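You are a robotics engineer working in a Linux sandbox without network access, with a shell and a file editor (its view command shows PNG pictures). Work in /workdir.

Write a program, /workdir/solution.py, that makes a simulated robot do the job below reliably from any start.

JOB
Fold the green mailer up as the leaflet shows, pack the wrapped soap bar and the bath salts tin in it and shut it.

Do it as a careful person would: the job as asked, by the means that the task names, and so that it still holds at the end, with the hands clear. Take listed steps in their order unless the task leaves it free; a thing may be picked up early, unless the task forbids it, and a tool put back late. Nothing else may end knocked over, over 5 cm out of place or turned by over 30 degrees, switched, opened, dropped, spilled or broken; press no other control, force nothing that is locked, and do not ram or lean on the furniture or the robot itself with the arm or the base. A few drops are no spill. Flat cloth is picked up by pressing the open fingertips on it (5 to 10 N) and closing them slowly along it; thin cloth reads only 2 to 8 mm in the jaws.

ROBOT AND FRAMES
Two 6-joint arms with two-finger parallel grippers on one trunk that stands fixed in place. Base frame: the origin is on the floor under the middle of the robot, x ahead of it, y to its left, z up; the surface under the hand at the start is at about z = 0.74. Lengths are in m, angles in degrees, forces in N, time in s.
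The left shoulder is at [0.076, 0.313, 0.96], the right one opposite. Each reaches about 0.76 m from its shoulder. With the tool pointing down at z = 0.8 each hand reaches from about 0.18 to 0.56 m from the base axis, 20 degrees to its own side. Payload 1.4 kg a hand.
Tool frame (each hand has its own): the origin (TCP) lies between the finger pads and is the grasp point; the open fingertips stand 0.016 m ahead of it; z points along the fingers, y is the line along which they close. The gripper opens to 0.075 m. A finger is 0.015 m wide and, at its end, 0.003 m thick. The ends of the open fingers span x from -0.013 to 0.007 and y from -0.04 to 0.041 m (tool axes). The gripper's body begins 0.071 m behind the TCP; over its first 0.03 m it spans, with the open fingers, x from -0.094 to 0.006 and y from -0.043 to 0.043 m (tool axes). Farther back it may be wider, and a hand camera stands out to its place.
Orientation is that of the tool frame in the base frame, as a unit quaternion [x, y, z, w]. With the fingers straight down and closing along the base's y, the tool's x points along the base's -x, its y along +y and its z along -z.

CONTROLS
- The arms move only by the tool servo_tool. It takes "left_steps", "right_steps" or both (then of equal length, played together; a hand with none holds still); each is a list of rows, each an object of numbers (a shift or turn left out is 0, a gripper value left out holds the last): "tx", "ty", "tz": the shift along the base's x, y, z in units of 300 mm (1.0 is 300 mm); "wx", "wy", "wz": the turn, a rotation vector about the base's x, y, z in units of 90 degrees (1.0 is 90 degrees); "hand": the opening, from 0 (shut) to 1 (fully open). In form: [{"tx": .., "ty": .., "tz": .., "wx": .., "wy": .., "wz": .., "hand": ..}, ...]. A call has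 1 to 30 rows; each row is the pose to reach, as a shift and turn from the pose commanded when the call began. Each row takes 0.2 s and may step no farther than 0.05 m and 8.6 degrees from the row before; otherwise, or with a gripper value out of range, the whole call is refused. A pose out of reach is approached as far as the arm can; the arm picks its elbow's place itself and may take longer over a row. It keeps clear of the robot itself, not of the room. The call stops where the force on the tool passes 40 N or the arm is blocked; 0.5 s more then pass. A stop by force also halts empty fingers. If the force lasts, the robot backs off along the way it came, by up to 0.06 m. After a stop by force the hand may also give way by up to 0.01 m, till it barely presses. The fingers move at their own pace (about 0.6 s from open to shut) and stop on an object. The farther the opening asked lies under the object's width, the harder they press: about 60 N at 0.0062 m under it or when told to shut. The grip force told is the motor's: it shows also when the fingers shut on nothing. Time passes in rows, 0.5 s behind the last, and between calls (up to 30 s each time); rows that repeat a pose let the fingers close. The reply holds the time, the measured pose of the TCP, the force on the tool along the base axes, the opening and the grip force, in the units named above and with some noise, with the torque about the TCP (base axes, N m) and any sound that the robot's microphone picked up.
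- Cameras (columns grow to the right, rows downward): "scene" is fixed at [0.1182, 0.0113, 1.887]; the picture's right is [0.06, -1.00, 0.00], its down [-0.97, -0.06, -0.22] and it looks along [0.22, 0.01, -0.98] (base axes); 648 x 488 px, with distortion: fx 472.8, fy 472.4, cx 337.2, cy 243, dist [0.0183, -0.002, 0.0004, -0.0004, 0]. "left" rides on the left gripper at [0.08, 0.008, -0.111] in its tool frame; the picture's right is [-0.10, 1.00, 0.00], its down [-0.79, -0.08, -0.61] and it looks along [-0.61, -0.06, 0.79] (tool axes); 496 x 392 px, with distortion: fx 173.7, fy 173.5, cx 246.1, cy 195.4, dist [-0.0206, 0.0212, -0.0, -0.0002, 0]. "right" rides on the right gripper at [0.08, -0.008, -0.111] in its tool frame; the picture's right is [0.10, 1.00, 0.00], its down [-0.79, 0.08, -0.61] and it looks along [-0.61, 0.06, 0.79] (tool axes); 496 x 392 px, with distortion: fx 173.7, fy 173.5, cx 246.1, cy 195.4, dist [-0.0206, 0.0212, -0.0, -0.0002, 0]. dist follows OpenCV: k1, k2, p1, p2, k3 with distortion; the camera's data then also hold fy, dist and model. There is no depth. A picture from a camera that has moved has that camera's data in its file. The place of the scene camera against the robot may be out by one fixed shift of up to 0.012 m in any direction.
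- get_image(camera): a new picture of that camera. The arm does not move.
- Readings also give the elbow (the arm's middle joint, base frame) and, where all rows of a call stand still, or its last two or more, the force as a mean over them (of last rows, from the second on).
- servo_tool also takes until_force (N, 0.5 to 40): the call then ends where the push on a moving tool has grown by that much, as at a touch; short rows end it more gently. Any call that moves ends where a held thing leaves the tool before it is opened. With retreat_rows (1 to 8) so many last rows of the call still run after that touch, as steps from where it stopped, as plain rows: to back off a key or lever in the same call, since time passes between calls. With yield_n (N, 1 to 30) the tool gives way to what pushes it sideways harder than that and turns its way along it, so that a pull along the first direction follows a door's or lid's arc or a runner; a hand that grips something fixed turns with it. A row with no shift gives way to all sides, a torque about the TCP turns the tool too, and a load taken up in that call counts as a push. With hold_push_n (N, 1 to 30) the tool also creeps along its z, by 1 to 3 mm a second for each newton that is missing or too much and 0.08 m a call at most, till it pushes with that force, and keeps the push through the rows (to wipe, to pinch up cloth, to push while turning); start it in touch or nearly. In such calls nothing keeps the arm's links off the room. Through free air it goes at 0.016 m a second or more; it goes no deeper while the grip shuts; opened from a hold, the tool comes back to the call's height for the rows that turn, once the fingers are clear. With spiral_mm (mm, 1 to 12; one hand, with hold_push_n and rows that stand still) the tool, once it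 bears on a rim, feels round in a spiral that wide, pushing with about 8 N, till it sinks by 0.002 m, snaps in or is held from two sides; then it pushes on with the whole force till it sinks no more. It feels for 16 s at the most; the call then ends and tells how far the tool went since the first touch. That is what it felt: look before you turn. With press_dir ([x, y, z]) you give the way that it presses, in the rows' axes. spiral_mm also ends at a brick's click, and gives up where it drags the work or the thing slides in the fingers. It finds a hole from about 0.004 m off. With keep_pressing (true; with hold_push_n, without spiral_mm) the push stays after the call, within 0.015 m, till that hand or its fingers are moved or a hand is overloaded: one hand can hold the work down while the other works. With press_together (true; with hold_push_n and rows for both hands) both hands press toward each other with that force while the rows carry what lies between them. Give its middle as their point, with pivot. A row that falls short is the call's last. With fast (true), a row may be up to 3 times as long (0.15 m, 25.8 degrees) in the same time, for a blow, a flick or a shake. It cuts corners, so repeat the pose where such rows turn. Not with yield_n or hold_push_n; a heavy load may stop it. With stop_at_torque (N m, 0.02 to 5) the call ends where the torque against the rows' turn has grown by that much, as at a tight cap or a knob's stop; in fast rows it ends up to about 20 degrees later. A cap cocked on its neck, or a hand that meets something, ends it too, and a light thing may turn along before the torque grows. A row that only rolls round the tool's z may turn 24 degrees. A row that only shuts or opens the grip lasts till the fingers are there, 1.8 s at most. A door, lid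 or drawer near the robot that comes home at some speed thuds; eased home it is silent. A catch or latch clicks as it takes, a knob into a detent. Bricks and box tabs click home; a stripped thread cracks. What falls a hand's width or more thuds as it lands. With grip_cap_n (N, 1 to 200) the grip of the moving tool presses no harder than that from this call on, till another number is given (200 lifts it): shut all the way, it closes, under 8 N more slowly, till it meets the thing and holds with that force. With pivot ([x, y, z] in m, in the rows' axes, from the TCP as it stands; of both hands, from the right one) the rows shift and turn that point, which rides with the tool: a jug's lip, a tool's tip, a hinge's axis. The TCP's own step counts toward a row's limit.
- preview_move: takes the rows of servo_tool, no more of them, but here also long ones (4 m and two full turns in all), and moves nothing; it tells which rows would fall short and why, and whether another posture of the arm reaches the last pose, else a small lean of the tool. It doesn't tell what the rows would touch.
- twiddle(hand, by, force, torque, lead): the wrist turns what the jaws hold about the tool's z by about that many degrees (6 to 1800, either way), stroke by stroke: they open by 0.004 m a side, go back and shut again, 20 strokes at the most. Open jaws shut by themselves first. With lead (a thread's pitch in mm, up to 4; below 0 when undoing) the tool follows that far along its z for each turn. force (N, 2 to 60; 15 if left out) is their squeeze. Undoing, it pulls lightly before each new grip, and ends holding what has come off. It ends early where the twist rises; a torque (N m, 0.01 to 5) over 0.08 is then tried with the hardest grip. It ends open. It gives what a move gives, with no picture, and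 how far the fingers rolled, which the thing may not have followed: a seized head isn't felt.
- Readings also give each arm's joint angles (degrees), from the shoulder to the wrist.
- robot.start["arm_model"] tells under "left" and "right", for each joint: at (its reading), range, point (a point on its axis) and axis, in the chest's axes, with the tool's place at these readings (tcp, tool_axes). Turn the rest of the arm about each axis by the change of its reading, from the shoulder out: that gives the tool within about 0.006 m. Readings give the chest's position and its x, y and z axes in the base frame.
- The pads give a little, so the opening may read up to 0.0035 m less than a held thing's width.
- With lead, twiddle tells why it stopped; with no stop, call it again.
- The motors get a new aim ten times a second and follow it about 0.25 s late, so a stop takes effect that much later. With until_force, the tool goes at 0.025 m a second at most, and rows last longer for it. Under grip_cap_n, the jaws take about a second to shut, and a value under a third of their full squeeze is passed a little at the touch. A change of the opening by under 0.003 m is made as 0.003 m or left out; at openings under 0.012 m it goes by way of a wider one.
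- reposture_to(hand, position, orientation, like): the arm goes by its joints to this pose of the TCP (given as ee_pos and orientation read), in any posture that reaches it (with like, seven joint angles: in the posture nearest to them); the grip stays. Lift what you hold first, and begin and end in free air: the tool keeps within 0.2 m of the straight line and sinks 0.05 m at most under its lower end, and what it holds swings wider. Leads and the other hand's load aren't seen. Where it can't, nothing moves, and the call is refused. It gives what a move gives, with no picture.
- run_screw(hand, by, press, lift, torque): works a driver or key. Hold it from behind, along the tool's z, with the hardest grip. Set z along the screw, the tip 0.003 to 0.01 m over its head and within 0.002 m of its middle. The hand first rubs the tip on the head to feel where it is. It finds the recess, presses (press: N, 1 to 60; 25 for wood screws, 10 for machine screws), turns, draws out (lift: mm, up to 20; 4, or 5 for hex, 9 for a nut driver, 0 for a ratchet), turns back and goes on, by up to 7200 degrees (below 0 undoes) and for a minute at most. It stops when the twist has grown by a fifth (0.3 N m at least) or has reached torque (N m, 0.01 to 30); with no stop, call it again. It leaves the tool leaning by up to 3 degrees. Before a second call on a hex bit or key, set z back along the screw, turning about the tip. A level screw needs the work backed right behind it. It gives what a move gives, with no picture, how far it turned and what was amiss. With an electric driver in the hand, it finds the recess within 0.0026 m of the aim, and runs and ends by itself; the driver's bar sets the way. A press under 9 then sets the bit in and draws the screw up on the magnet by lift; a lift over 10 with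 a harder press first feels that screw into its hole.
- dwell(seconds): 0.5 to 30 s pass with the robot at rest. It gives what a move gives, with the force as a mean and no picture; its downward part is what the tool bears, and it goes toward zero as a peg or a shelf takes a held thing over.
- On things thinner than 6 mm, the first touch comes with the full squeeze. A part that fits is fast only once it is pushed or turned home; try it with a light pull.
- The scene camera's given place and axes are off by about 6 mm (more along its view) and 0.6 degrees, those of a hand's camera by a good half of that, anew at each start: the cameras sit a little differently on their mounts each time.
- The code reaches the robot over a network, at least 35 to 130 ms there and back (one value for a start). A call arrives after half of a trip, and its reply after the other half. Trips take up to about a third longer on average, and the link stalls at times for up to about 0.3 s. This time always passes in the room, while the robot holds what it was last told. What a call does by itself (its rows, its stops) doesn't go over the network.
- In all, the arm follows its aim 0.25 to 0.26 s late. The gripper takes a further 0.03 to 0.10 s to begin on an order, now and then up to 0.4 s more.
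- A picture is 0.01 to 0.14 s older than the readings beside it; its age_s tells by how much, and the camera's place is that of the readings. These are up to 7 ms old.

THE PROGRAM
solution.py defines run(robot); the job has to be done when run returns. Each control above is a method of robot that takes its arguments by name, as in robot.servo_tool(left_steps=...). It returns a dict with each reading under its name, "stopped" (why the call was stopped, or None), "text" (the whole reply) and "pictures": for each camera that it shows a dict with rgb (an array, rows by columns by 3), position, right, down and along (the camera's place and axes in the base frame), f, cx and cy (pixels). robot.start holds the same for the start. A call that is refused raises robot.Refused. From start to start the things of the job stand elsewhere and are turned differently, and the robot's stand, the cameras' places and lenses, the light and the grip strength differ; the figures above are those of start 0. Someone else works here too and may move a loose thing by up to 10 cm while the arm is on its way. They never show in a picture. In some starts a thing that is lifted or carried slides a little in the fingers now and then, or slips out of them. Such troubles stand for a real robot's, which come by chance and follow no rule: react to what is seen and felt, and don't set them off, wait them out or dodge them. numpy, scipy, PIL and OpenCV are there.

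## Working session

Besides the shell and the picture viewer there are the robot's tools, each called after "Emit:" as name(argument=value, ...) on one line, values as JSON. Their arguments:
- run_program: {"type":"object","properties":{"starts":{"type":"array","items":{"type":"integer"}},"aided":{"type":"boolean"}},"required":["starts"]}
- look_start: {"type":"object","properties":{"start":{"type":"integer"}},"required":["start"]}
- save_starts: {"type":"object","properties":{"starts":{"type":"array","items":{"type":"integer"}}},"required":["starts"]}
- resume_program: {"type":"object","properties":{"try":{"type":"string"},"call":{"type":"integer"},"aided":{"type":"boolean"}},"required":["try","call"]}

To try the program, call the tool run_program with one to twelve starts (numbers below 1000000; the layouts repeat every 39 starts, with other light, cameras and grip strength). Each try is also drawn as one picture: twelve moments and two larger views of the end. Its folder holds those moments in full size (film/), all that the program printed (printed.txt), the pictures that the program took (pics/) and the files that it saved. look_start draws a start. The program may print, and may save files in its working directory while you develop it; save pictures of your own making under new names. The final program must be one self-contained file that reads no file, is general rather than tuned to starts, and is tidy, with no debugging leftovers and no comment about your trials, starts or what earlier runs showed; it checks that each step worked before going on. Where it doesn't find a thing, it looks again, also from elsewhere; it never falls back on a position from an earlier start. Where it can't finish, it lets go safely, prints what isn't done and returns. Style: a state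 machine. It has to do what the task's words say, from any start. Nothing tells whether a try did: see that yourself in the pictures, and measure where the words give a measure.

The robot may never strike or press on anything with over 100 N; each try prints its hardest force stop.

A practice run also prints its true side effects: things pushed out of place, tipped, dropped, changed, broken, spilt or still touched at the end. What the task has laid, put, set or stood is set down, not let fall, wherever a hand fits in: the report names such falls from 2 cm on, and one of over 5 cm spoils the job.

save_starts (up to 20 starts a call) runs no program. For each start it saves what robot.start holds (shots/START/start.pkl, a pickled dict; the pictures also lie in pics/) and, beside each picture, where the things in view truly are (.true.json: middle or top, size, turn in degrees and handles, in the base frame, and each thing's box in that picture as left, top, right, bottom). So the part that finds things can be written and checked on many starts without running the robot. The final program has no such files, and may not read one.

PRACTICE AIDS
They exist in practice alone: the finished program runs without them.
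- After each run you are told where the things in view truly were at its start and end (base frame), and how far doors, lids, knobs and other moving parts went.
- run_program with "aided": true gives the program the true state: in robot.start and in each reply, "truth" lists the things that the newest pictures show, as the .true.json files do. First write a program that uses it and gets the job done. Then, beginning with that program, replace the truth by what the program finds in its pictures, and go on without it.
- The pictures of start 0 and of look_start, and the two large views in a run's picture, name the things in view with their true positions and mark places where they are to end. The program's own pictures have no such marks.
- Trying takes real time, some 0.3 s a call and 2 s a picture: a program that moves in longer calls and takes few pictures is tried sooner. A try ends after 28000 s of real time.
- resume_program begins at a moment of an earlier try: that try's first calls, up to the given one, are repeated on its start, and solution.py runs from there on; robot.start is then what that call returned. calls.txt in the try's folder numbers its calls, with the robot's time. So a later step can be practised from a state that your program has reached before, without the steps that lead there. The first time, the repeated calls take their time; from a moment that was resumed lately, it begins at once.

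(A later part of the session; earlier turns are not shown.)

```bash
cd /workdir; cat src/d_rig.py; sed -n 1,125p src/h_fold.py
```

```text
# ---------------------------------------------------------------- moving

class Key:
    """A pose of the fingertips on a path, with the opening (m), the push (N) and the torque (N m) to have there."""

    def __init__(self, t, R, grip=None, push=(0, 0, 0), wait=0, speed=None, torque=(0, 0, 0)):
        self.pose, self.load = Pose(t, R), np.array([*push, *torque], float)
        self.grip, self.push, self.wait, self.speed = grip, self.load[:3], wait, speed

    def carried(self, by):
        """This key, shifted and turned by a pose."""
        return Key(by(self.pose.t), by.R @ self.pose.R, self.grip, by.R @ self.push, self.wait, self.speed, by.R @ self.load[3:])


class Rig:
    """Both arms, moved by the true place of their fingertips, and the cameras."""

    def __init__(self, robot):
        self.robot = robot
        self.reply = robot.start
        self.arms = {name: Arm(name, robot.start) for name in SIDES}
        self.keys = {name: self.here(name) for name in SIDES}
        self.scene_pose = View(robot.start['pictures']['scene'], 'scene').told
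        self.gains = {}
        self.clicks = 0
        self.astray = set()

    def tip(self, name):
        return self.arms[name].tip_pose()

    def here(self, name):
        pose = self.tip(name)
        return Key(pose.t, pose.R)

    def width(self, name):
        return self.reply[name + '_width']

    def look(self, name):
        reply = self.robot.get_image(camera=name)
        self.clicks += reply['text'].lower().count('click')
        view = View(reply['pictures'][name], name, self.gains.get(name, 1.0))
        if name == 'scene':
            view.pose = self.scene_pose
        else:
            arm = self.arms[name]
            view.q, view.lag = arm.solve(view.told @ arm.told_mount.inverse(), arm.q)[0], arm.lag.copy()
            view.pose = arm.camera_pose(view.q, view.lag)
        return view

    def rows(self, paths, speed):
        """The paths cut into rows of 0.2 s: for each hand a list of (pose, grip, load)."""
        rows = {name: [] for name in paths}
        last = {name: self.keys[name] for name in paths}
        for i in range(max(len(path) for path in paths.values())):
            keys = {name: path[min(i, len(path) - 1)] for name, path in paths.items()}
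            steps = {name: keys[name].pose.minus(last[name].pose) for name in paths}
            pace = 0.2 * min(key.speed or speed for key in keys.values())
            count = max(max(np.linalg.norm(s[:3]) / pace, np.linalg.norm(s[3:]) / min(0.12, 8 * pace))
                        for s in steps.values())
            count, wait = max(1, int(np.ceil(count))), max(key.wait for key in keys.values())
            for name, key in keys.items():
                for k in [*range(1, count + 1), *[count] * wait]:
                    share = k / count
                    rows[name].append((last[name].pose.nudged(steps[name] * share), key.grip,
                                       last[name].load + (key.load - last[name].load) * share))
            last = keys
        return rows

    def orders(self, name, rows):
        """TCP orders for these rows, with the joints' friction and the push allowed for."""
        arm = self.arms[name]
        q, lag, orders = arm.q, arm.lag.copy(), []
        for pose, grip, load in rows:
            new = arm.angles_for(pose, q)
            if arm.room(new, grip, load) < 0.5:
                raise Trouble(f'the {name} hand cannot reach {np.round(pose.t, 3)}')
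            moving = np.abs(new - q) > 3e-4
            lag = np.where(moving, np.sign(new - q), lag)
            q = np.where(moving, new, q)
            orders.append((arm.chain(arm.order_for(new, lag) + arm.give(new, load))[0], grip))
        arm.lag = lag
        return orders

    def move(self, speed=0.15, settle=1, squeeze=None, **paths):
        """Takes the hands through their keys together; squeeze (N) caps their grip from now on."""
        paths = {name: path if isinstance(path, list) else [path] for name, path in paths.items()}
        rows = self.rows(paths, speed)
        orders = {name: self.orders(name, r + r[-1:] * settle) for name, r in rows.items()}
        for name, path in paths.items():
            self.keys[name] = path[-1]
        self.send(orders, {'grip_cap_n': squeeze} if squeeze else {})

    def trim(self, name, ways=np.eye(3), tolerance=0.0015, most=0.012):
        """Orders the hand beyond its last key, along these directions, till the fingertips have got there."""
        key, extra = self.keys[name], np.zeros(3)
        for _ in range(3):
            miss = (ways @ (key.pose.t - self.tip(name).t)) @ ways
            if np.linalg.norm(miss) < tolerance:
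                break
            extra += 0.8 * miss
            extra *= min(1, most / np.linalg.norm(extra))
            self.move(**{name: Key(key.pose.t + extra, key.pose.R, push=key.push)})

    def wait(self, seconds):
        self.ask('dwell', seconds=seconds)

    def send(self, orders, options):
        """Plays the orders in calls of 30 rows at most, and in rows that are short enough."""
        while next(iter(orders.values())):
            last = {name: self.arms[name].ordered for name in orders}
            split = {name: [] for name in orders}
            for row in zip(*orders.values()):
                steps = [pose.minus(last[name]) for name, (pose, _) in zip(orders, row)]
                count = int(max(max(np.linalg.norm(s[:3]) / 0.048, np.linalg.norm(s[3:]) / 0.145) for s in steps)) + 1
                for name, step, (pose, grip) in zip(orders, steps, row):
                    split[name] += [(last[name].nudged(step * k / count), grip) for k in range(1, count + 1)]
                    last[name] = pose
            played = self.play({name: rows[:30] for name, rows in split.items()}, options)
            orders = {name: rows[played:] for name, rows in split.items()}

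    def play(self, orders, options):
        """Makes one call, and gives the number of rows that it got through."""
        call, standing = dict(options), {name: [(self.arms[name].ordered, None)] * 2 for name in SIDES if name not in orders}
        for name, rows in orders.items():
            arm, steps = self.arms[name], []
            for pose, grip in rows:
                step = pose.minus(arm.ordered) / np.repeat([0.3, np.pi / 2], 3)
                steps.append(dict(zip(('tx', 'ty', 'tz', 'wx', 'wy', 'wz'), map(float, step))))
                if grip is not None:
                    steps[-1]['hand'] = float(np.clip(grip / OPENING, 0, 1))
            call[name + '_steps'] = steps
        self.ask('servo_tool', **call)
        for name, rows in orders.items():
            self.arms[name].ordered = rows[-1][0]
        stop, short = self.reply['stopped'], re.search(r'out of reach[^:]*: rows? (\d+)', self.reply['text'])
        if not (stop or short):
            return len(steps)
        self.astray = set(SIDES)
        for name, arm in self.arms.items():
            if stop or name in orders:
                arm.ordered = arm.reading(self.reply) if stop else orders[name][int(short[1]) - 1][0]
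        cause = re.search(r'row (\d+) \((\w+) hand\): (.*)', stop or '')
        if cause and not short and (cause[2] in standing or 'held thing left' in cause[3]):
            for name in SIDES:                    # grips are checked apart, and a hand that only holds may take a jolt
                self.realign(name)
            if standing:
                self.send(standing, {})
            return max(1, int(cause[1]) - 1)
        self.keys = {name: self.here(name) for name in SIDES}
        raise Trouble(f"a move was stopped: {stop or 'out of reach'}")

    def realign(self, name):
        """Makes the hand's standing order certain again after a move that was cut short."""
        goal = self.arms[name].ordered
        with contextlib.suppress(Trouble):
            if name in self.astray:
                self.ask('reposture_to', hand=name, position=goal.t.tolist(), like=self.reply[name + '_joint angles'],
                         orientation=Rotation.from_matrix(goal.R).as_quat().tolist())
                self.astray.remove(name)

    def ask(self, control, **arguments):
        try:
            self.reply = reply = getattr(self.robot, control)(**arguments)
        except self.robot.Refused as refusal:
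            raise Trouble(f'a move was refused: {refusal}') from None
        self.clicks += reply['text'].lower().count('click')
        for arm in self.arms.values():
            arm.q = arm.solve(arm.reading(reply), np.radians(reply[arm.name + '_joint angles'])[JOINTS])[0]


    # ------------------------------------------------------------ hand poses about the mailer

    def axes(self, s, lean):
        """The axes of the hand on side s, for lean = (outward, toward the robot, twist).

        Upright and untwisted, the fingers close across the mailer's width and the camera is toward the robot;
        twisted by 90 degrees, the camera is on the hand's own side.
        """
        return self.box.pose.R @ rx(lean[1]) @ ry(s * lean[0]) @ rz(s * lean[2]) @ aim(-UP, (0, -1, 0))

    def key(self, s, x, y, z, lean, grip=0.0, **more):
        """A key at a place given in mm in the mailer's axes, with x counted toward the hand's own side."""
        return Key(self.box.at(s * x, y, z), self.axes(s, lean), grip, **more)

    def go(self, s, keys, **more):
        self.rig.move(**{HAND[s]: keys}, **more)

    def missed(self, s):
        """How far the hand is from its last key."""
        return np.linalg.norm(self.rig.tip(HAND[s]).t - self.rig.keys[HAND[s]].pose.t)

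    def height(self, s):
        """How high the fingertips are over the mailer's base."""
        return self.rig.tip(HAND[s]).t[2] - self.box.pose.t[2]

    def gripping(self, s, least, most):
        return least < self.rig.width(HAND[s]) < most

    def ready(self, s, grip=0.0):
        """Beside the mailer, with a good view of it."""
        keys = (self.key(s, 190, y, 110, (18, front, 10), grip) for y, front in ((-30, 5), (-70, 15), (-110, 25)))
        return next((key for key in keys if self.slack(s, key) > 2), self.park_key(HAND[s], grip))

    @staticmethod
    def backed(key, by):
        """The key drawn back along the fingers."""
        return Key(key.pose(vec(0, 0, -by)), key.pose.R, key.grip)

    @staticmethod
    def raised(key, by):
        return Key(key.pose.t + by * UP, key.pose.R, key.grip)

    def opened(self, s, grip):
        """The hand's last key, with this opening and no push."""
        pose = self.rig.keys[HAND[s]].pose
        return Key(pose.t, pose.R, grip, wait=2)

    def let_up(self, s):
        """The keys that take the pressing fingers off without dragging what they press on."""
        pose = self.rig.tip(HAND[s])
        return [Key(pose.t, pose.R, push=self.rig.keys[HAND[s]].push * UP / 3), Key(pose.t + 0.015 * UP, pose.R)]

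    def pin(self, s, wall):
        """Holds the base down with the shut fingers of this hand, out of the way of the wall that is to be folded."""
        self.unpin()
        x, y, lean, force = PINS[wall]
        over = self.key(s, max(x, 10) + 5, min(y, 0) - 12, 100, lean)
        self.pinned = (s, wall, over)
        self.go(s, [over, self.key(s, x, y, 40, lean), self.key(s, x, y, 12, lean),
                    self.key(s, x, y, 3, lean, speed=0.04), self.key(s, x, y, 1, lean, push=-force * UP, wait=1)],
                squeeze=40)
        self.check_place()

    def on_front(self, s, angle, grip, **more):
        """The key at which a hand has the front wall between its fingers."""
        return Key(self.box.folded(front=angle).at(s * 52, -98, 0, 'front'), self.axes(s, (33, 90 - angle, 90)), grip, **more)

    def take_front(self, s):
        rest = self.box.angles['front']
        astride = self.on_front(s, rest, 0.036, speed=0.06)
        self.go(s, [self.backed(astride, 0.07), astride])
        self.go(s, self.on_front(s, rest, 0.0, wait=5), squeeze=40)
        self.check_board(s, 'front wall')

    def check_board(self, s, name):
        if not self.gripping(s, 0.0005, 0.004):
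            raise Trouble(f'the {name} is not in the fingers')

    def steady(self, s):
        """Holds the front wall upright with this hand, and presses it on the table."""
        if not self.pinned or self.pinned[:2] != (s, None) or self.missed(s) > 0.011:
            self.unpin()
            self.take_front(s)
            self.pinned = (s, None, self.backed(self.on_front(s, 88, 0.036), 0.07))
            self.go(s, self.on_front(s, 91, 0.0, push=-4 * UP, speed=0.04), settle=0)
            self.hold_front(s, 91)
            self.box = self.box.folded(front=90.0)
            self.check_place()

    def hold_front(self, s, angle):
        self.go(s, self.on_front(s, angle, 0.0, push=-15 * UP, speed=0.04, wait=1))

    def unpin(self):
        """Takes the hand that holds the mailer down away."""
        if self.pinned:
            (s, _, over), self.pinned = self.pinned, None
            eased, lifted = self.let_up(s)
            if over.grip:
                lifted = Key(eased.pose.t + 0.002 * UP, eased.pose.R, wait=1)
                self.go(s, [eased, lifted, Key(lifted.pose.t, lifted.pose.R, over.grip, wait=3), over, self.ready(s)])
            else:
                self.go(s, [eased, lifted, over, self.ready(s)])

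    def check_hold(self, s, before):
        """Tells by the hand that steadies the mailer whether it has slid."""
        if np.linalg.norm((self.rig.tip(HAND[s]).t - before.t)[:2]) > 0.0045:
            raise Trouble('the mailer has slid')

    def check_place(self):
        before = self.box.pose
        self.see()
        if gap(before, self.box.pose) > 0.012:
            raise Trouble('the mailer had been moved')

    # ------------------------------------------------------------ folding

    def tip_up(self, s, panel, x, y, end, roll=0.0):
        """Bends the edge at (x, y) up off the table, by rocking the hand inward by this angle.

        The open hand stands astride the panel.  Its inner fingertip holds the blank down beyond the crease, while
        the outer one squeezes the edge and takes it along by friction.
        """
        self.unpin()
        press, share, squeeze, inward = EDGE_HOLDS[self.attempt % len(EDGE_HOLDS)]
        _, (crease_x, crease_y), (along_x, along_y), _ = PANELS[panel]
```

```bash
cd /workdir; for f in runs/1[1-5]?_*/log.txt; do awk -v f=$f '/^STEP/{st=$0} /^ +\[[0-9]+\] [a-z0-9 ]+ (left|right) tip/{pk=$2" "$3} /TEXT.*passed its limit/{print f, "|", st, "|", pk, "|", $2,$5,$6,$7,$8}' $f; done | cut -c1-170 | tail -60; ls runs/1[1-5]?_*/log.txt | wc -l
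```

```text
runs/116_start12/log.txt |  |  | 474 row 5 (right hand):
runs/119_start0/log.txt |  |  | 81 row 20 (left hand):
runs/120_start12/log.txt |  | trimmed right | 114 row 10 (left hand):
runs/120_start4/log.txt |  | trimmed right | 104 row 6 (left hand):
runs/120_start8/log.txt |  | trimmed right | 96 row 11 (left hand):
runs/120_start8/log.txt |  | trimmed right | 107 row 4 (left hand):
runs/121_start2/log.txt | STEP fold the back wall up 1 | trimmed right | 179 row 2 (right hand):
runs/125_start2/log.txt | STEP roll the right wall in 1 | trimmed right | 381 row 5 (left hand):
runs/133_start2/log.txt | STEP roll the right wall in 1 |  | 379 row 3 (left hand):
runs/134_start4/log.txt | STEP lift the front wall 1 | trimmed right | 116 row 2 (left hand):
runs/134_start6/log.txt | STEP roll the right wall in 1 | trimmed right | 358 row 6 (left hand):
runs/134_start6/log.txt | STEP roll the left wall in 1 | trimmed right | 407 row 10 (right hand):
runs/134_start7/log.txt | STEP roll the right wall in 1 | trimmed right | 370 row 4 (left hand):
runs/134_start7/log.txt | STEP roll the right wall in 1 | trimmed right | 377 row 2 (left hand):
runs/135_start1/log.txt | STEP roll the left wall in 1 | trimmed right | 443 row 4 (right hand):
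runs/135_start8/log.txt | STEP roll the left wall in 1 | trimmed right | 392 row 4 (right hand):
runs/135_start9/log.txt | STEP lift the front wall 2 | trimmed right | 112 row 2 (left hand):
runs/137_start39/log.txt | STEP lift the front wall 3 | tipped left | 121 row 2 (left hand):
runs/137_start39/log.txt | STEP raise the lid 1 | astride left | 194 row 9 (right hand):
runs/137_start44/log.txt |  |  | 79 row 5 (right hand):
runs/137_start50/log.txt | STEP roll the right wall in 1 | pinched right | 304 row 4 (left hand):
runs/137_start51/log.txt | STEP raise the lid 1 | astride left | 153 row 9 (right hand):
runs/137_start53/log.txt | STEP roll the right wall in 1 | rolled right | 333 row 6 (left hand):
runs/138_start41/log.txt | STEP roll the right wall in 1 |  | 324 row 8 (left hand):
runs/140_start64/log.txt | STEP lift the front wall 1 | trimmed right | 87 row 7 (left hand):
runs/140_start66/log.txt | STEP lift the front wall 3 | tipped left | 130 row 7 (left hand):
runs/146_start41/log.txt | STEP roll the right wall in 1 |  | 315 row 3 (left hand):
runs/146_start41/log.txt | STEP roll the right wall in 1 |  | 324 row 2 (left hand):
runs/147_start69/log.txt | STEP roll the left wall in 1 | pinched left | 363 row 5 (right hand):
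runs/147_start73/log.txt | STEP raise the lid 1 | astride left | 150 row 9 (right hand):
runs/147_start73/log.txt | STEP roll the left wall in 1 | pinched left | 342 row 4 (right hand):
runs/148_start44/log.txt | STEP roll the right wall in 1 | rolled right | 347 row 4 (left hand):
runs/148_start44/log.txt | STEP roll the left wall in 1 | arc left | 388 row 4 (right hand):
runs/148_start44/log.txt | STEP roll the left wall in 1 | pinched left | 396 row 8 (right hand):
runs/148_start46/log.txt | STEP lift the front wall 2 | tipped left | 101 row 9 (left hand):
runs/148_start46/log.txt | STEP roll the left wall in 1 | rolled left | 422 row 4 (right hand):
runs/148_start46/log.txt | STEP roll the left wall in 1 | pinched left | 428 row 2 (right hand):
runs/148_start56/log.txt | STEP roll the right wall in 1 | dragged right | 324 row 4 (left hand):
runs/148_start56/log.txt | STEP roll the left wall in 1 | arc left | 366 row 4 (right hand):
runs/148_start56/log.txt | STEP roll the left wall in 1 | rolled left | 372 row 4 (right hand):
runs/148_start72/log.txt | STEP roll the right wall in 1 | rolled right | 336 row 7 (left hand):
runs/148_start72/log.txt | STEP roll the left wall in 1 | rolled left | 379 row 3 (right hand):
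runs/148_start75/log.txt | STEP roll the right wall in 1 | rolled right | 290 row 9 (left hand):
runs/152_start87/log.txt | STEP lift the front wall 1 | trimmed right | 95 row 1 (left hand):
runs/152_start87/log.txt | STEP lift the front wall 3 | tipped left | 136 row 2 (left hand):
runs/152_start87/log.txt | STEP lift the front wall 4 | tipped left | 161 row 1 (left hand):
runs/155_start93/log.txt | STEP roll the right wall in 1 | rolled right | 327 row 9 (left hand):
runs/155_start93/log.txt | STEP roll the left wall in 1 | rolled left | 398 row 6 (right hand):
runs/155_start94/log.txt | STEP lift the front wall 3 | tipped left | 119 row 9 (left hand):
runs/155_start96/log.txt | STEP roll the right wall in 1 | dragged right | 410 row 4 (left hand):
runs/155_start99/log.txt | STEP roll the right wall in 1 | dragged right | 426 row 1 (left hand):
92
```

```bash
cd /workdir; cat exp/ops.py | head -120; cat exp/all.py; cat mk.py
```

```text
PEEK=False
def _peek(job,s,tag):
    if PEEK or tag.split()[0] in ('outer','arc','harder','rolled','pinched','dragged','at','bent','entered','opened'): tell(job,'  . '+tag,(HAND[s],'scene'))
    rep(job,HAND[s],tag)
    if job.pinned and job.pinned[0]!=s: rep(job,HAND[-s],'PIN')
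Job.peek=_peek
def _surveyed(job,views):
    T=job.rig.robot.truth
    note('table near',job.table.near,'far',np.round(job.table.far[40:-40:12],2))
    if 'green mailer' in T:
        job.shift=job.box.pose@true_pose(job).inverse(); note('shift',job.shift.minus(Pose()))
        for th,n in zip(job.things.values(),('wrapped soap bar','bath salts tin')):
            if n in T: note('  ',th.name,th.pose.t,'err',np.round((th.pose.t-job.shift(np.array(T[n]['centre'])))[:2]*1000,1))
    save(job,'surveyed')
Job.surveyed=_surveyed
_see0,_track0=Job.see,track
def _see(job,pose=None,**angles):
    global JOB
    JOB=job; job.__dict__.setdefault('loose',set()); job.rig.robot.all={}
    return _see0(job,pose,**angles)
Job.see=_see
def track(sights,before,pose,angles,touched):
    job=JOB; rig=job.rig; dump=[dict(vdump(s.view,job),doubt=(s.doubt[0],np.degrees(s.doubt[3]))) for s in sights]
    t0=time.process_time(); m,share=_track0(sights,before,pose,angles,touched); dt=time.process_time()-t0
    T=rig.robot.all; true=None; txt=''
    if 'green mailer' in T:
        tp=job.shift@true_pose(job); true=(tp.t,tp.R,{k:T[k]['now'] for k in NAMES[1:] if k in T},T['green mailer']['tilt'])
        txt=f"err {np.round(m.pose.minus(tp)[[0,1,5]]*(1000,1000,57.3),1)} tilt {true[3]}"
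    A=true[2] if true else {}
    ang=' '.join(f"{k}{'*'*(k in angles)}={m.angles[k]:.0f}"+(f"({m.angles[k]-A[k]:+.0f})" if k in A else '') for k in NAMES[1:] if k in touched or abs(A.get(k,m.angles[k])-m.angles[k])>3)
    note(f'[{rig.robot.n}] SEE {share:.2f} {dt:.1f}s at',np.round(m.pose.t[:2],3),round(m.yaw,1),'off',np.round(m.pose.minus(pose)[[0,1,5]]*(1000,1000,57.3),1),txt,ang)
    pickle.dump(dict(views=dump,before=(before.pose.t,before.pose.R,before.angles),true=true,got=(m.pose.t,m.pose.R,m.angles,share),
        pose=(pose.t,pose.R),angles=angles,touched=set(touched),pinned=job.pinned and job.pinned[:2],
        things={n:(t.pose.t,t.pose.R) for n,t in job.things.items()},tips={h:(rig.tip(h).t,rig.tip(h).R,rig.width(h),rig.keys[h].push) for h in SIDES}),open(f'see_{rig.robot.n:04d}.pkl','wb'))
    return m,share
def fine(job,*names): note('     ',' '.join(f"{k}={job.rig.robot.truth[k]['now']}" for k in names))
def main(job):
    machine_of(job).run()
#!/usr/bin/env python3
"""mk.py exp.py [state.pkl] : builds a development solution.py"""
import sys,glob,base64,zlib,os
src=''.join(open(f).read() for f in sorted(glob.glob('/workdir/src/[a-y]_*.py')))
st='None' if len(sys.argv)<3 else repr([base64.b64encode(zlib.compress(open(f,'rb').read())).decode() for f in sys.argv[2:]])
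ops=open('/workdir/exp/ops.py').read() if os.path.exists('/workdir/exp/ops.py') else ''
open('/workdir/solution.py','w').write(src+open('/workdir/exp/dev.py').read()+f'\nSTATE={st}\n'+ops+open(sys.argv[1]).read())
compile(open('/workdir/solution.py').read(),'solution.py','exec')
```

```bash
cd /workdir; for f in runs/1[3-5]?_*/log.txt; do awk -v f=$f '/^STEP/{st=$2" "$3" "$4; pk=""} /^ +\[[0-9]+\] [a-z0-9 ]+ (left|right) tip/{pk=$2} /TEXT.*click/{print st, "|", pk}' $f; done | sort | uniq -c; sed -n 1,140p src/l_plan.py
```

```text
      1  | 
     13 roll the left | 
      7 roll the left | dragged
     27 roll the left | pinched
     17 roll the right | 
      7 roll the right | dragged
     28 roll the right | pinched

    # ------------------------------------------------------------ room to work

    def slack(self, s, *keys):
        """The least room that these keys leave to a hand.

        It is counted in degrees to the joints' ends, and in steps of 3 mm to the table's edge and to what stands
        at the back.  The wrist, which mostly passes over what stands there, counts for less.
        """
        arm, rooms = self.rig.arms[HAND[s]], []
        for key in keys:
            edge = key.pose.t[0] - abs(key.pose.R[0, 1]) * (key.grip or 0) / 2 - self.table.near if key.push[2] < -2 else 1.0
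            q = arm.angles_for(key.pose, arm.rest)
            rooms += [min(self.table.clearance(*hand_balls(key.pose, key.grip)), edge) / 0.003, arm.room(q, key.grip, key.load)]
            if q is not None:
                rooms.append(8.5 + self.table.clearance(*arm.wrist_ball(q)) / 0.005)
        return min(rooms)

    def rehearse(self, steps):
        """Gives the slack that these steps would have, as a function of the mailer's pose and of the least that matters."""
        actor, back = Rehearsal(self), self.box.pose.inverse()
        points = [self.box.rim()[0][::3]]
        for step in steps:
            step.act(actor)
            actor.box = actor.box.folded(**{name: angle for name, (angle, _) in step.outcome.items()})
            points.append(actor.box.rim()[0][::3])
        points = back(np.vstack(points))
        keys = [(s, key.carried(back)) for s in HAND for key in actor.rig.noted[HAND[s]]]

        def slack(pose, enough=-90.0):
            least = 90.0
            for i, (s, key) in enumerate(keys):
                least = min(least, self.slack(s, key.carried(pose)))
                if least < enough:
                    keys.insert(0, keys.pop(i))           # the likeliest to rule out the next pose too
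                    return least
            return min(least, self.table.clearance(pose(points)) / 0.003)
        return slack

    def place_for(self, steps):
        """A pose of the mailer that leaves room for these steps and is near the usual one; and the slack there."""
        slack, best, merit = self.rehearse(steps), (None, -90.0), -10.0
        for pose in PLACES:
            enough = max(merit + 40 * gap(pose, HOME), 2.0)
            if enough >= AMPLE:
                break
            if pose.t[0] > self.table.near + 0.05 and (room := slack(pose, enough)) > enough:
                best, merit = (pose, room), min(room, AMPLE) - 40 * gap(pose, HOME)
        return best


class StandIn:
    """Takes the rig's place in a rehearsal: notes the keys and moves nothing."""

    def __init__(self, rig):
        self.keys, self.clicks, self.noted = dict(rig.keys), 0, {name: [] for name in SIDES}

    def move(self, speed=None, settle=None, squeeze=None, **paths):
        for name, path in paths.items():
            path = path if isinstance(path, list) else [path]
            for key in path:
                if not any(gap(key.pose, other.pose) < 0.008 and key.push[2] > other.push[2] - 2
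                           for other in self.noted[name][-3:]):
                    self.noted[name].append(key)
            self.keys[name] = path[-1]

    def tip(self, name):
        return self.keys[name].pose

    def trim(self, *_, **__):
        pass

    def wait(self, _):
        pass


class Rehearsal(Job):
    """Goes through steps in thought, each with the result that is expected of it."""

    def __init__(self, job):
        self.rig, self.box, self.things, self.pinned = StandIn(job.rig), job.box, job.things, None
        self.loose, self.attempt = set(), 0

    def see(self, *_):
        pass

    def peek(self, *_):
        pass

    def slack(self, *_):
        return AMPLE

    def gripping(self, *_):
        return True

    def bend_top(self, s, reach):
        super().bend_top(s, reach)
        return True

    def seat_tabs(self, s):
        super().seat_tabs(s)
        return True

    def pack(self, thing):
        self.unpin()
        self.go(thing.side, self.packing_keys(thing))
```

```bash
cd /workdir; cat src/j_lid.py; cat final.py
```

```text
    # ------------------------------------------------------------ the lid's flaps

    def on_tuck(self, lid, tuck, grip, out=0.0, askew=0.0, **more):
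        """The key at which the left hand has the tuck flap's left end between its fingers."""
        box, slant = self.box.folded(lid=lid, tuck=tuck), 15
        R = box.panels['tuck'].R @ ry(askew) @ aim((cos(slant), -sin(slant), 0), (0, -1, 0))
        return Key(box.at(-58, 249, 0, 'tuck') - R[:, 2] * out / 1000, R, grip, **more)

    def fold_tuck(self, end=112):
        """Takes the tuck flap by its end and rolls it over."""
        self.steady(RIGHT)
        lid, tuck, key = self.box.angles['lid'], self.box.angles['tuck'], self.on_tuck
        self.go(LEFT, [key(lid + 12, tuck - 12, 0.06, 90, 22), key(lid + 4, tuck, 0.06, 45, 18),
                       key(lid + 4, tuck, 0.06, 0, 8, speed=0.06), key(lid + 5, tuck, 0.03)])
        self.go(LEFT, key(lid + 5, tuck, 0.0, wait=5), squeeze=40)
        self.peek(LEFT, 'tuck gripped')
        self.check_board(LEFT, 'tuck flap')
        self.go(LEFT, [key(np.interp(a, (60, end), (lid + 5, 66 - end)), a, 0.0) for a in steps(tuck, end, 10)],
                speed=0.08)
        self.peek(LEFT, 'tuck over')
        self.rig.wait(2)
        rest = SET * (end - YIELD)
        self.go(LEFT, [key(np.interp(a, (rest, end), (lid, 66 - end)), a, 0.0) for a in steps(end, rest, 10)], speed=0.08)
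        self.go(LEFT, [key(lid, rest, 0.03, wait=2, speed=0.08), key(lid, rest, 0.03, 45, speed=0.08),
                       key(lid + 8, rest, 0.03, 80, 15), self.ready(LEFT)])

    def bend_wing(self, s, end=82):
        """Takes a wing by its edge and rolls it round, which puts no load on the lid's own crease."""
        self.steady(-s)
        back, lid, wing = (self.box.angles[name] for name in ('back', 'lid', 'wing' + LETTER[s]))
        first, rest = max(wing, 20), SET * (end - YIELD)

        def key(wing, grip=0.0, out=12, **more):
            return self.on_wing(s, back, lid, wing, grip, out, **more)

        self.go(s, [key(first, 0.06, 70), key(first, 0.06, speed=0.06), key(first, 0.02, wait=2)])
        self.go(s, key(first, wait=5), squeeze=40)
        self.check_board(s, 'wing')
        self.go(s, [key(a) for a in steps(first, end, 10)], speed=0.08)
        self.peek(s, 'wing bent')
        self.go(s, [*[key(a) for a in steps(end, rest, 10)], key(rest, 0.036, wait=3), key(rest, 0.036, 75)], speed=0.08)
        self.go(s, self.ready(s))

    def at_wing(self, s, out, front, opening, **more):
        """The key at which the foremost fingertip stands this far (mm) out from the wing's crease and before the lid."""
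        box, slant = self.box, 5
        R = box.panels['lid'].R @ ry(-s * 15) @ aim((-s * cos(slant), -sin(slant), 0), (0, -1, 0))
        across = R[:, 1] * np.sign(R[:, 1] @ box.way(0, 0, 1, 'lid'))
        return Key(box.at(s * (82.6 + out), 173, front, 'lid') - across * opening / 2000, R, opening / 1000, **more)

    def fold_wing(self, s, gap=21, hold=6):
        """Sweeps a wing round with one finger, the other passing behind the lid, and pinches it over."""
        self.steady(-s)
        rest = self.box.angles['wing' + LETTER[s]]

        def key(*a, **more):
            return self.at_wing(s, *a, **more)

        def swept(angle):
            radius = np.interp(angle, (55, 100), (35, 42))
            return key(radius * cos(angle) + 1, radius * sin(angle) + np.interp(angle, (40, 55, 75, 100), (0, 5, 3, 0)),
                       np.interp(angle, (30, 75), (10, 56)))

        behind = 35 * sin(rest) - 12
        self.go(s, [key(110, behind + 40, 10), key(85, behind, 10), key(38, behind, 10, speed=0.08)])
        self.go(s, [swept(a) for a in steps(rest, 70, 15)], speed=0.06)
        self.peek(s, 'half')
        self.go(s, [swept(a) for a in steps(70, 105, 15)], speed=0.06)
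        self.peek(s, 'swept')
        self.go(s, [key(-24, 32, 48), key(-31, 22, 34)], speed=0.05, squeeze=20)
        self.peek(s, 'under')
        self.go(s, key(-36, gap - 10, gap, wait=2), speed=0.04)
        self.peek(s, 'pinched')
        self.rig.wait(hold)
        self.go(s, [key(-30, 24, 36), key(-12, 38, 50), key(12, 40, 50), key(70, 50, 50)], speed=0.08)
        self.go(s, self.ready(s))

    # ------------------------------------------------------------ shutting

    def on_lid(self, lid, force, gap=0.0, reach=95, drag=0.0, **more):
        """The key at which the left hand's shut fingers hold the lid at this angle by its outer face."""
        box, R = self.box.folded(lid=lid), self.axes(LEFT, (42, np.interp(lid, (-35, 0), (12, 0)), 0))
        gap += box.pierced('lid', Pose(box.at(28, 118 + reach, 0, 'lid'), R)(FINGERS))
        return Key(box.at(28, 118 + reach, -gap, 'lid'), R, 0.0, force * box.way(0, -drag, 1, 'lid'), **more)

    def crease_lid(self):
        """Swings the lid down, its wings going inside, while the other hand keeps the mailer from sliding."""
        self.unpin()
        lid, stop = self.box.angles['lid'], self.key(RIGHT, 38, -65, 17, (54, 28, 120), push=self.box.way(0, 0.6), speed=0.06)

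        def swing(first, last):
            return [self.on_lid(a, np.interp(a, (lid, 10), (0, 1)), 0, np.interp(a, (0, 85), (98, 75)), np.interp(a, (0, 25), (0, 1)))
                    for a in steps(first, last, 10)]

        behind = self.on_lid(lid, 0, 12)
        self.rig.move(left=[self.key(LEFT, 160, 100, 200, (42, 10, 0)),
                            Key(behind.pose.t + self.box.way(-0.06, 0.01, 0.05), behind.pose.R), behind],
                      right=[self.backed(stop, 0.11), self.backed(stop, 0.03)])
        self.go(RIGHT, stop)
        self.peek(-1, 'behind')
        self.go(LEFT, swing(lid, 52), speed=0.06)
        self.peek(-1, '52')
        self.go(RIGHT, [self.backed(stop, 0.11), self.ready(RIGHT)])
        self.peek(-1, 'alone')
        self.go(LEFT, swing(52, 74), speed=0.06)
        self.peek(-1, '74')
        self.rig.wait(3)
        back = [self.on_lid(a, 0.5, 0, 75) for a in (60, 45, 30, 22)]
        self.go(LEFT, [*back, self.raised(back[-1], 0.05), self.ready(LEFT)], speed=0.08)

    def astride(self, lid, tuck, force, down=0.0, gap=0.0, **more):
        """The key at which the right hand has one fingertip on the tuck flap and the other on or over the lid."""
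        box, opening, lean = self.box.folded(lid=lid, tuck=tuck), 0.046, between(ASTRIDE, lid)
        across = box.way(0, cos(lean[1]), sin(lean[1]))
        reach = ((opening - 0.003) * -across @ box.way(0, 0, 1, 'lid')) / sin(tuck)
        tip = box.at(0, 227.3 + (38 if tuck < 95 else min(42, 1000 * reach)), -1 - gap, 'tuck')
        return Key(tip + across * opening / 2, self.axes(RIGHT, lean), opening,
                   force * box.way(0, 0, 1, 'tuck') - down * UP, **more)

    def over_lid(self, lid, force, opening=0.072, **more):
        """The key at which the rear finger of the open right hand holds the lid down."""
        box, lean = self.box.folded(lid=lid), between(ASTRIDE, lid)
        across = box.way(0, cos(lean[1]), sin(lean[1]))
        return Key(box.at(0, 184, -2, 'lid') - across * opening / 2, self.axes(RIGHT, lean), opening,
                   force * box.way(0, 0, 1, 'lid'), **more)

    def tuck_in(self):
        """Bends the tuck flap in and takes the lid down till the flap has entered behind the front wall."""
        lid, tuck = self.box.angles['lid'], self.box.angles['tuck']
        start = self.astride(lid, tuck, 0, gap=12)
        self.go(RIGHT, [self.backed(start, 0.05), start])
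        self.peek(1, 'at tuck')
        deeper = Pose(self.box.way(0, 0.006 * min(self.attempt, 3)))
        self.go(RIGHT, [self.astride(lid, tuck + 15, 0.8), self.astride(min(lid, 44), 90, 1.6),
                        self.astride(44, 114, 2.2).carried(deeper)], speed=0.04)
        self.peek(1, 'bent')
        self.go(RIGHT, [self.astride(*row).carried(deeper) for row in ((56, 115, 2.1, 1), (64, 112, 2, 2), (70, 109, 2, 3))],
                speed=0.04)
        self.peek(1, 'entered')
        if self.rig.tip('right').t[2] > self.rig.keys['right'].pose.t[2]:
            self.rig.trim('right', UP[None])
        self.go(RIGHT, [self.over_lid(73, 4, 0.054, wait=1), self.over_lid(75, 3, 0.062, wait=1), self.over_lid(78, 3, wait=1)],
                speed=0.04)
        self.peek(1, 'opened')

    def shut(self):
        """With the left hand as a stop behind the mailer, the right one tucks the flap in and presses the lid home."""
        self.unpin()
        lean, clear = (48, -8, 90), self.key(RIGHT, 150, -70, 160, between(ASTRIDE, 0), 0.046)
        self.go(LEFT, [self.key(LEFT, 140, 110, 100, lean), self.key(LEFT, -45, 112, 40, lean), self.key(LEFT, -55, 108, 8, lean),
                       self.key(LEFT, -55, 85, 4, lean, speed=0.04), self.key(LEFT, -55, 85, 2, lean, push=-6 * UP)])
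        self.go(RIGHT, clear)
        if self.box.angles['lid'] < 70:
            self.tuck_in()
        else:
            over = self.over_lid(self.box.angles['lid'] - 10, 0)
            self.go(RIGHT, [self.raised(over, 0.06), over])
        self.go(RIGHT, [self.over_lid(90, 3), self.over_lid(91, 6)], speed=0.04)
        self.peek(1, 'down')
        self.rig.wait(6)
        self.pressed_home = self.height(RIGHT) < 0.0595
        eased, lifted = self.let_up(RIGHT)
        self.go(RIGHT, [eased, lifted, self.raised(lifted, 0.11), clear, self.ready(RIGHT)], speed=0.1)
        self.go(LEFT, [*self.let_up(LEFT), self.key(LEFT, -40, 110, 40, lean), self.key(LEFT, 60, 105, 150, lean), self.ready(LEFT)])

    def is_shut(self):
        """Whether the lid was felt to go home and is seen to stay there, with no flap standing out."""
        lid, tuck, *wings = (self.box.angles[name] for name in ('lid', 'tuck', 'wingL', 'wingR'))
        return self.pressed_home and lid > 86 and tuck > 70 and min(wings) > 30
#!/usr/bin/env python3
"""final.py : builds the tidy, self-contained solution.py from src/"""
import glob,re,ast,sys
src=''.join(open(f).read() for f in sorted(glob.glob('/workdir/src/[a-y]_*.py')))
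src=src.replace("    def peek(self, *_):\n        pass\n\n","")
dev=re.compile(r"\s*(note\(|self\.peek\(|rep\(|for name in SIDES: rep\(|save\(|self\.surveyed\()")
lines=[l for l in src.split('\n') if not dev.match(l)]
body='\n'.join(lines).rstrip()+'\n'
DOC='''"""Folds a roll-end mailer from its flat blank, packs a soap bar and a tin in it and shuts it.

The robot keeps a model of the mailer, made of its pose and the angle of each crease, and fits it to pictures after
every step.  The flat blank also serves to measure the errors of the arms and the cameras.  A state machine takes the
steps in the leaflet's order: it slides the mailer to where the hands have room, does a step, looks at the result,
and repeats the step or goes on.
"""
'''
END='''

def run(robot):
    Machine(Job(robot)).run()
'''
out=DOC+body+END
out=re.sub(r'\n{4,}','\n\n\n',out)
out=re.sub(r'\n\n\n(    [^ ])',r'\n\n\1',out)
compile(out,'solution.py','exec')
open('/workdir/solution.py','w').write(out)
tree=ast.parse(out)
# unused names, defs and attributes
loads={n.id for n in ast.walk(tree) if isinstance(n,ast.Name) and isinstance(n.ctx,ast.Load)}|{n.attr for n in ast.walk(tree) if isinstance(n,ast.Attribute) and isinstance(n.ctx,ast.Load)}
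for n in ast.walk(tree):
    if isinstance(n,(ast.FunctionDef,ast.ClassDef)) and n.name not in loads and not n.name.startswith('__') and n.name!='run': print('unused def',n.name)
    if isinstance(n,ast.Attribute) and isinstance(n.ctx,ast.Store) and n.attr not in loads: print('unused attr',n.attr)
for n in tree.body:
    if isinstance(n,ast.Assign):
        for t in ast.walk(n):
            if isinstance(t,ast.Name) and isinstance(t.ctx,ast.Store) and t.id not in loads: print('unused global',t.id)
for f in ast.walk(tree):
    if isinstance(f,ast.FunctionDef):
        L={n.id for n in ast.walk(f) if isinstance(n,ast.Name) and isinstance(n.ctx,ast.Load)}
        for n in ast.walk(f):
            if isinstance(n,ast.Name) and isinstance(n.ctx,ast.Store) and n.id not in L and n.id!='_': print('unused local',f.name,n.id)
        for a in f.args.args:
            if a.arg not in L and a.arg not in('self','_'): print('unused arg',f.name,a.arg)
import builtins
stores={n.id for n in ast.walk(tree) if isinstance(n,ast.Name) and isinstance(n.ctx,ast.Store)}|{n.name for n in ast.walk(tree) if isinstance(n,(ast.FunctionDef,ast.ClassDef,ast.ExceptHandler))}|{n.arg for n in ast.walk(tree) if isinstance(n,ast.arg)}|{(a.asname or a.name) for n in ast.walk(tree) if isinstance(n,(ast.Import,ast.ImportFrom)) for a in n.names}
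print('undefined',{n.id for n in ast.walk(tree) if isinstance(n,ast.Name)}-stores-set(dir(builtins)))
print(len(out.split('\n')),'lines; longest',max(map(len,out.split('\n'))))
```

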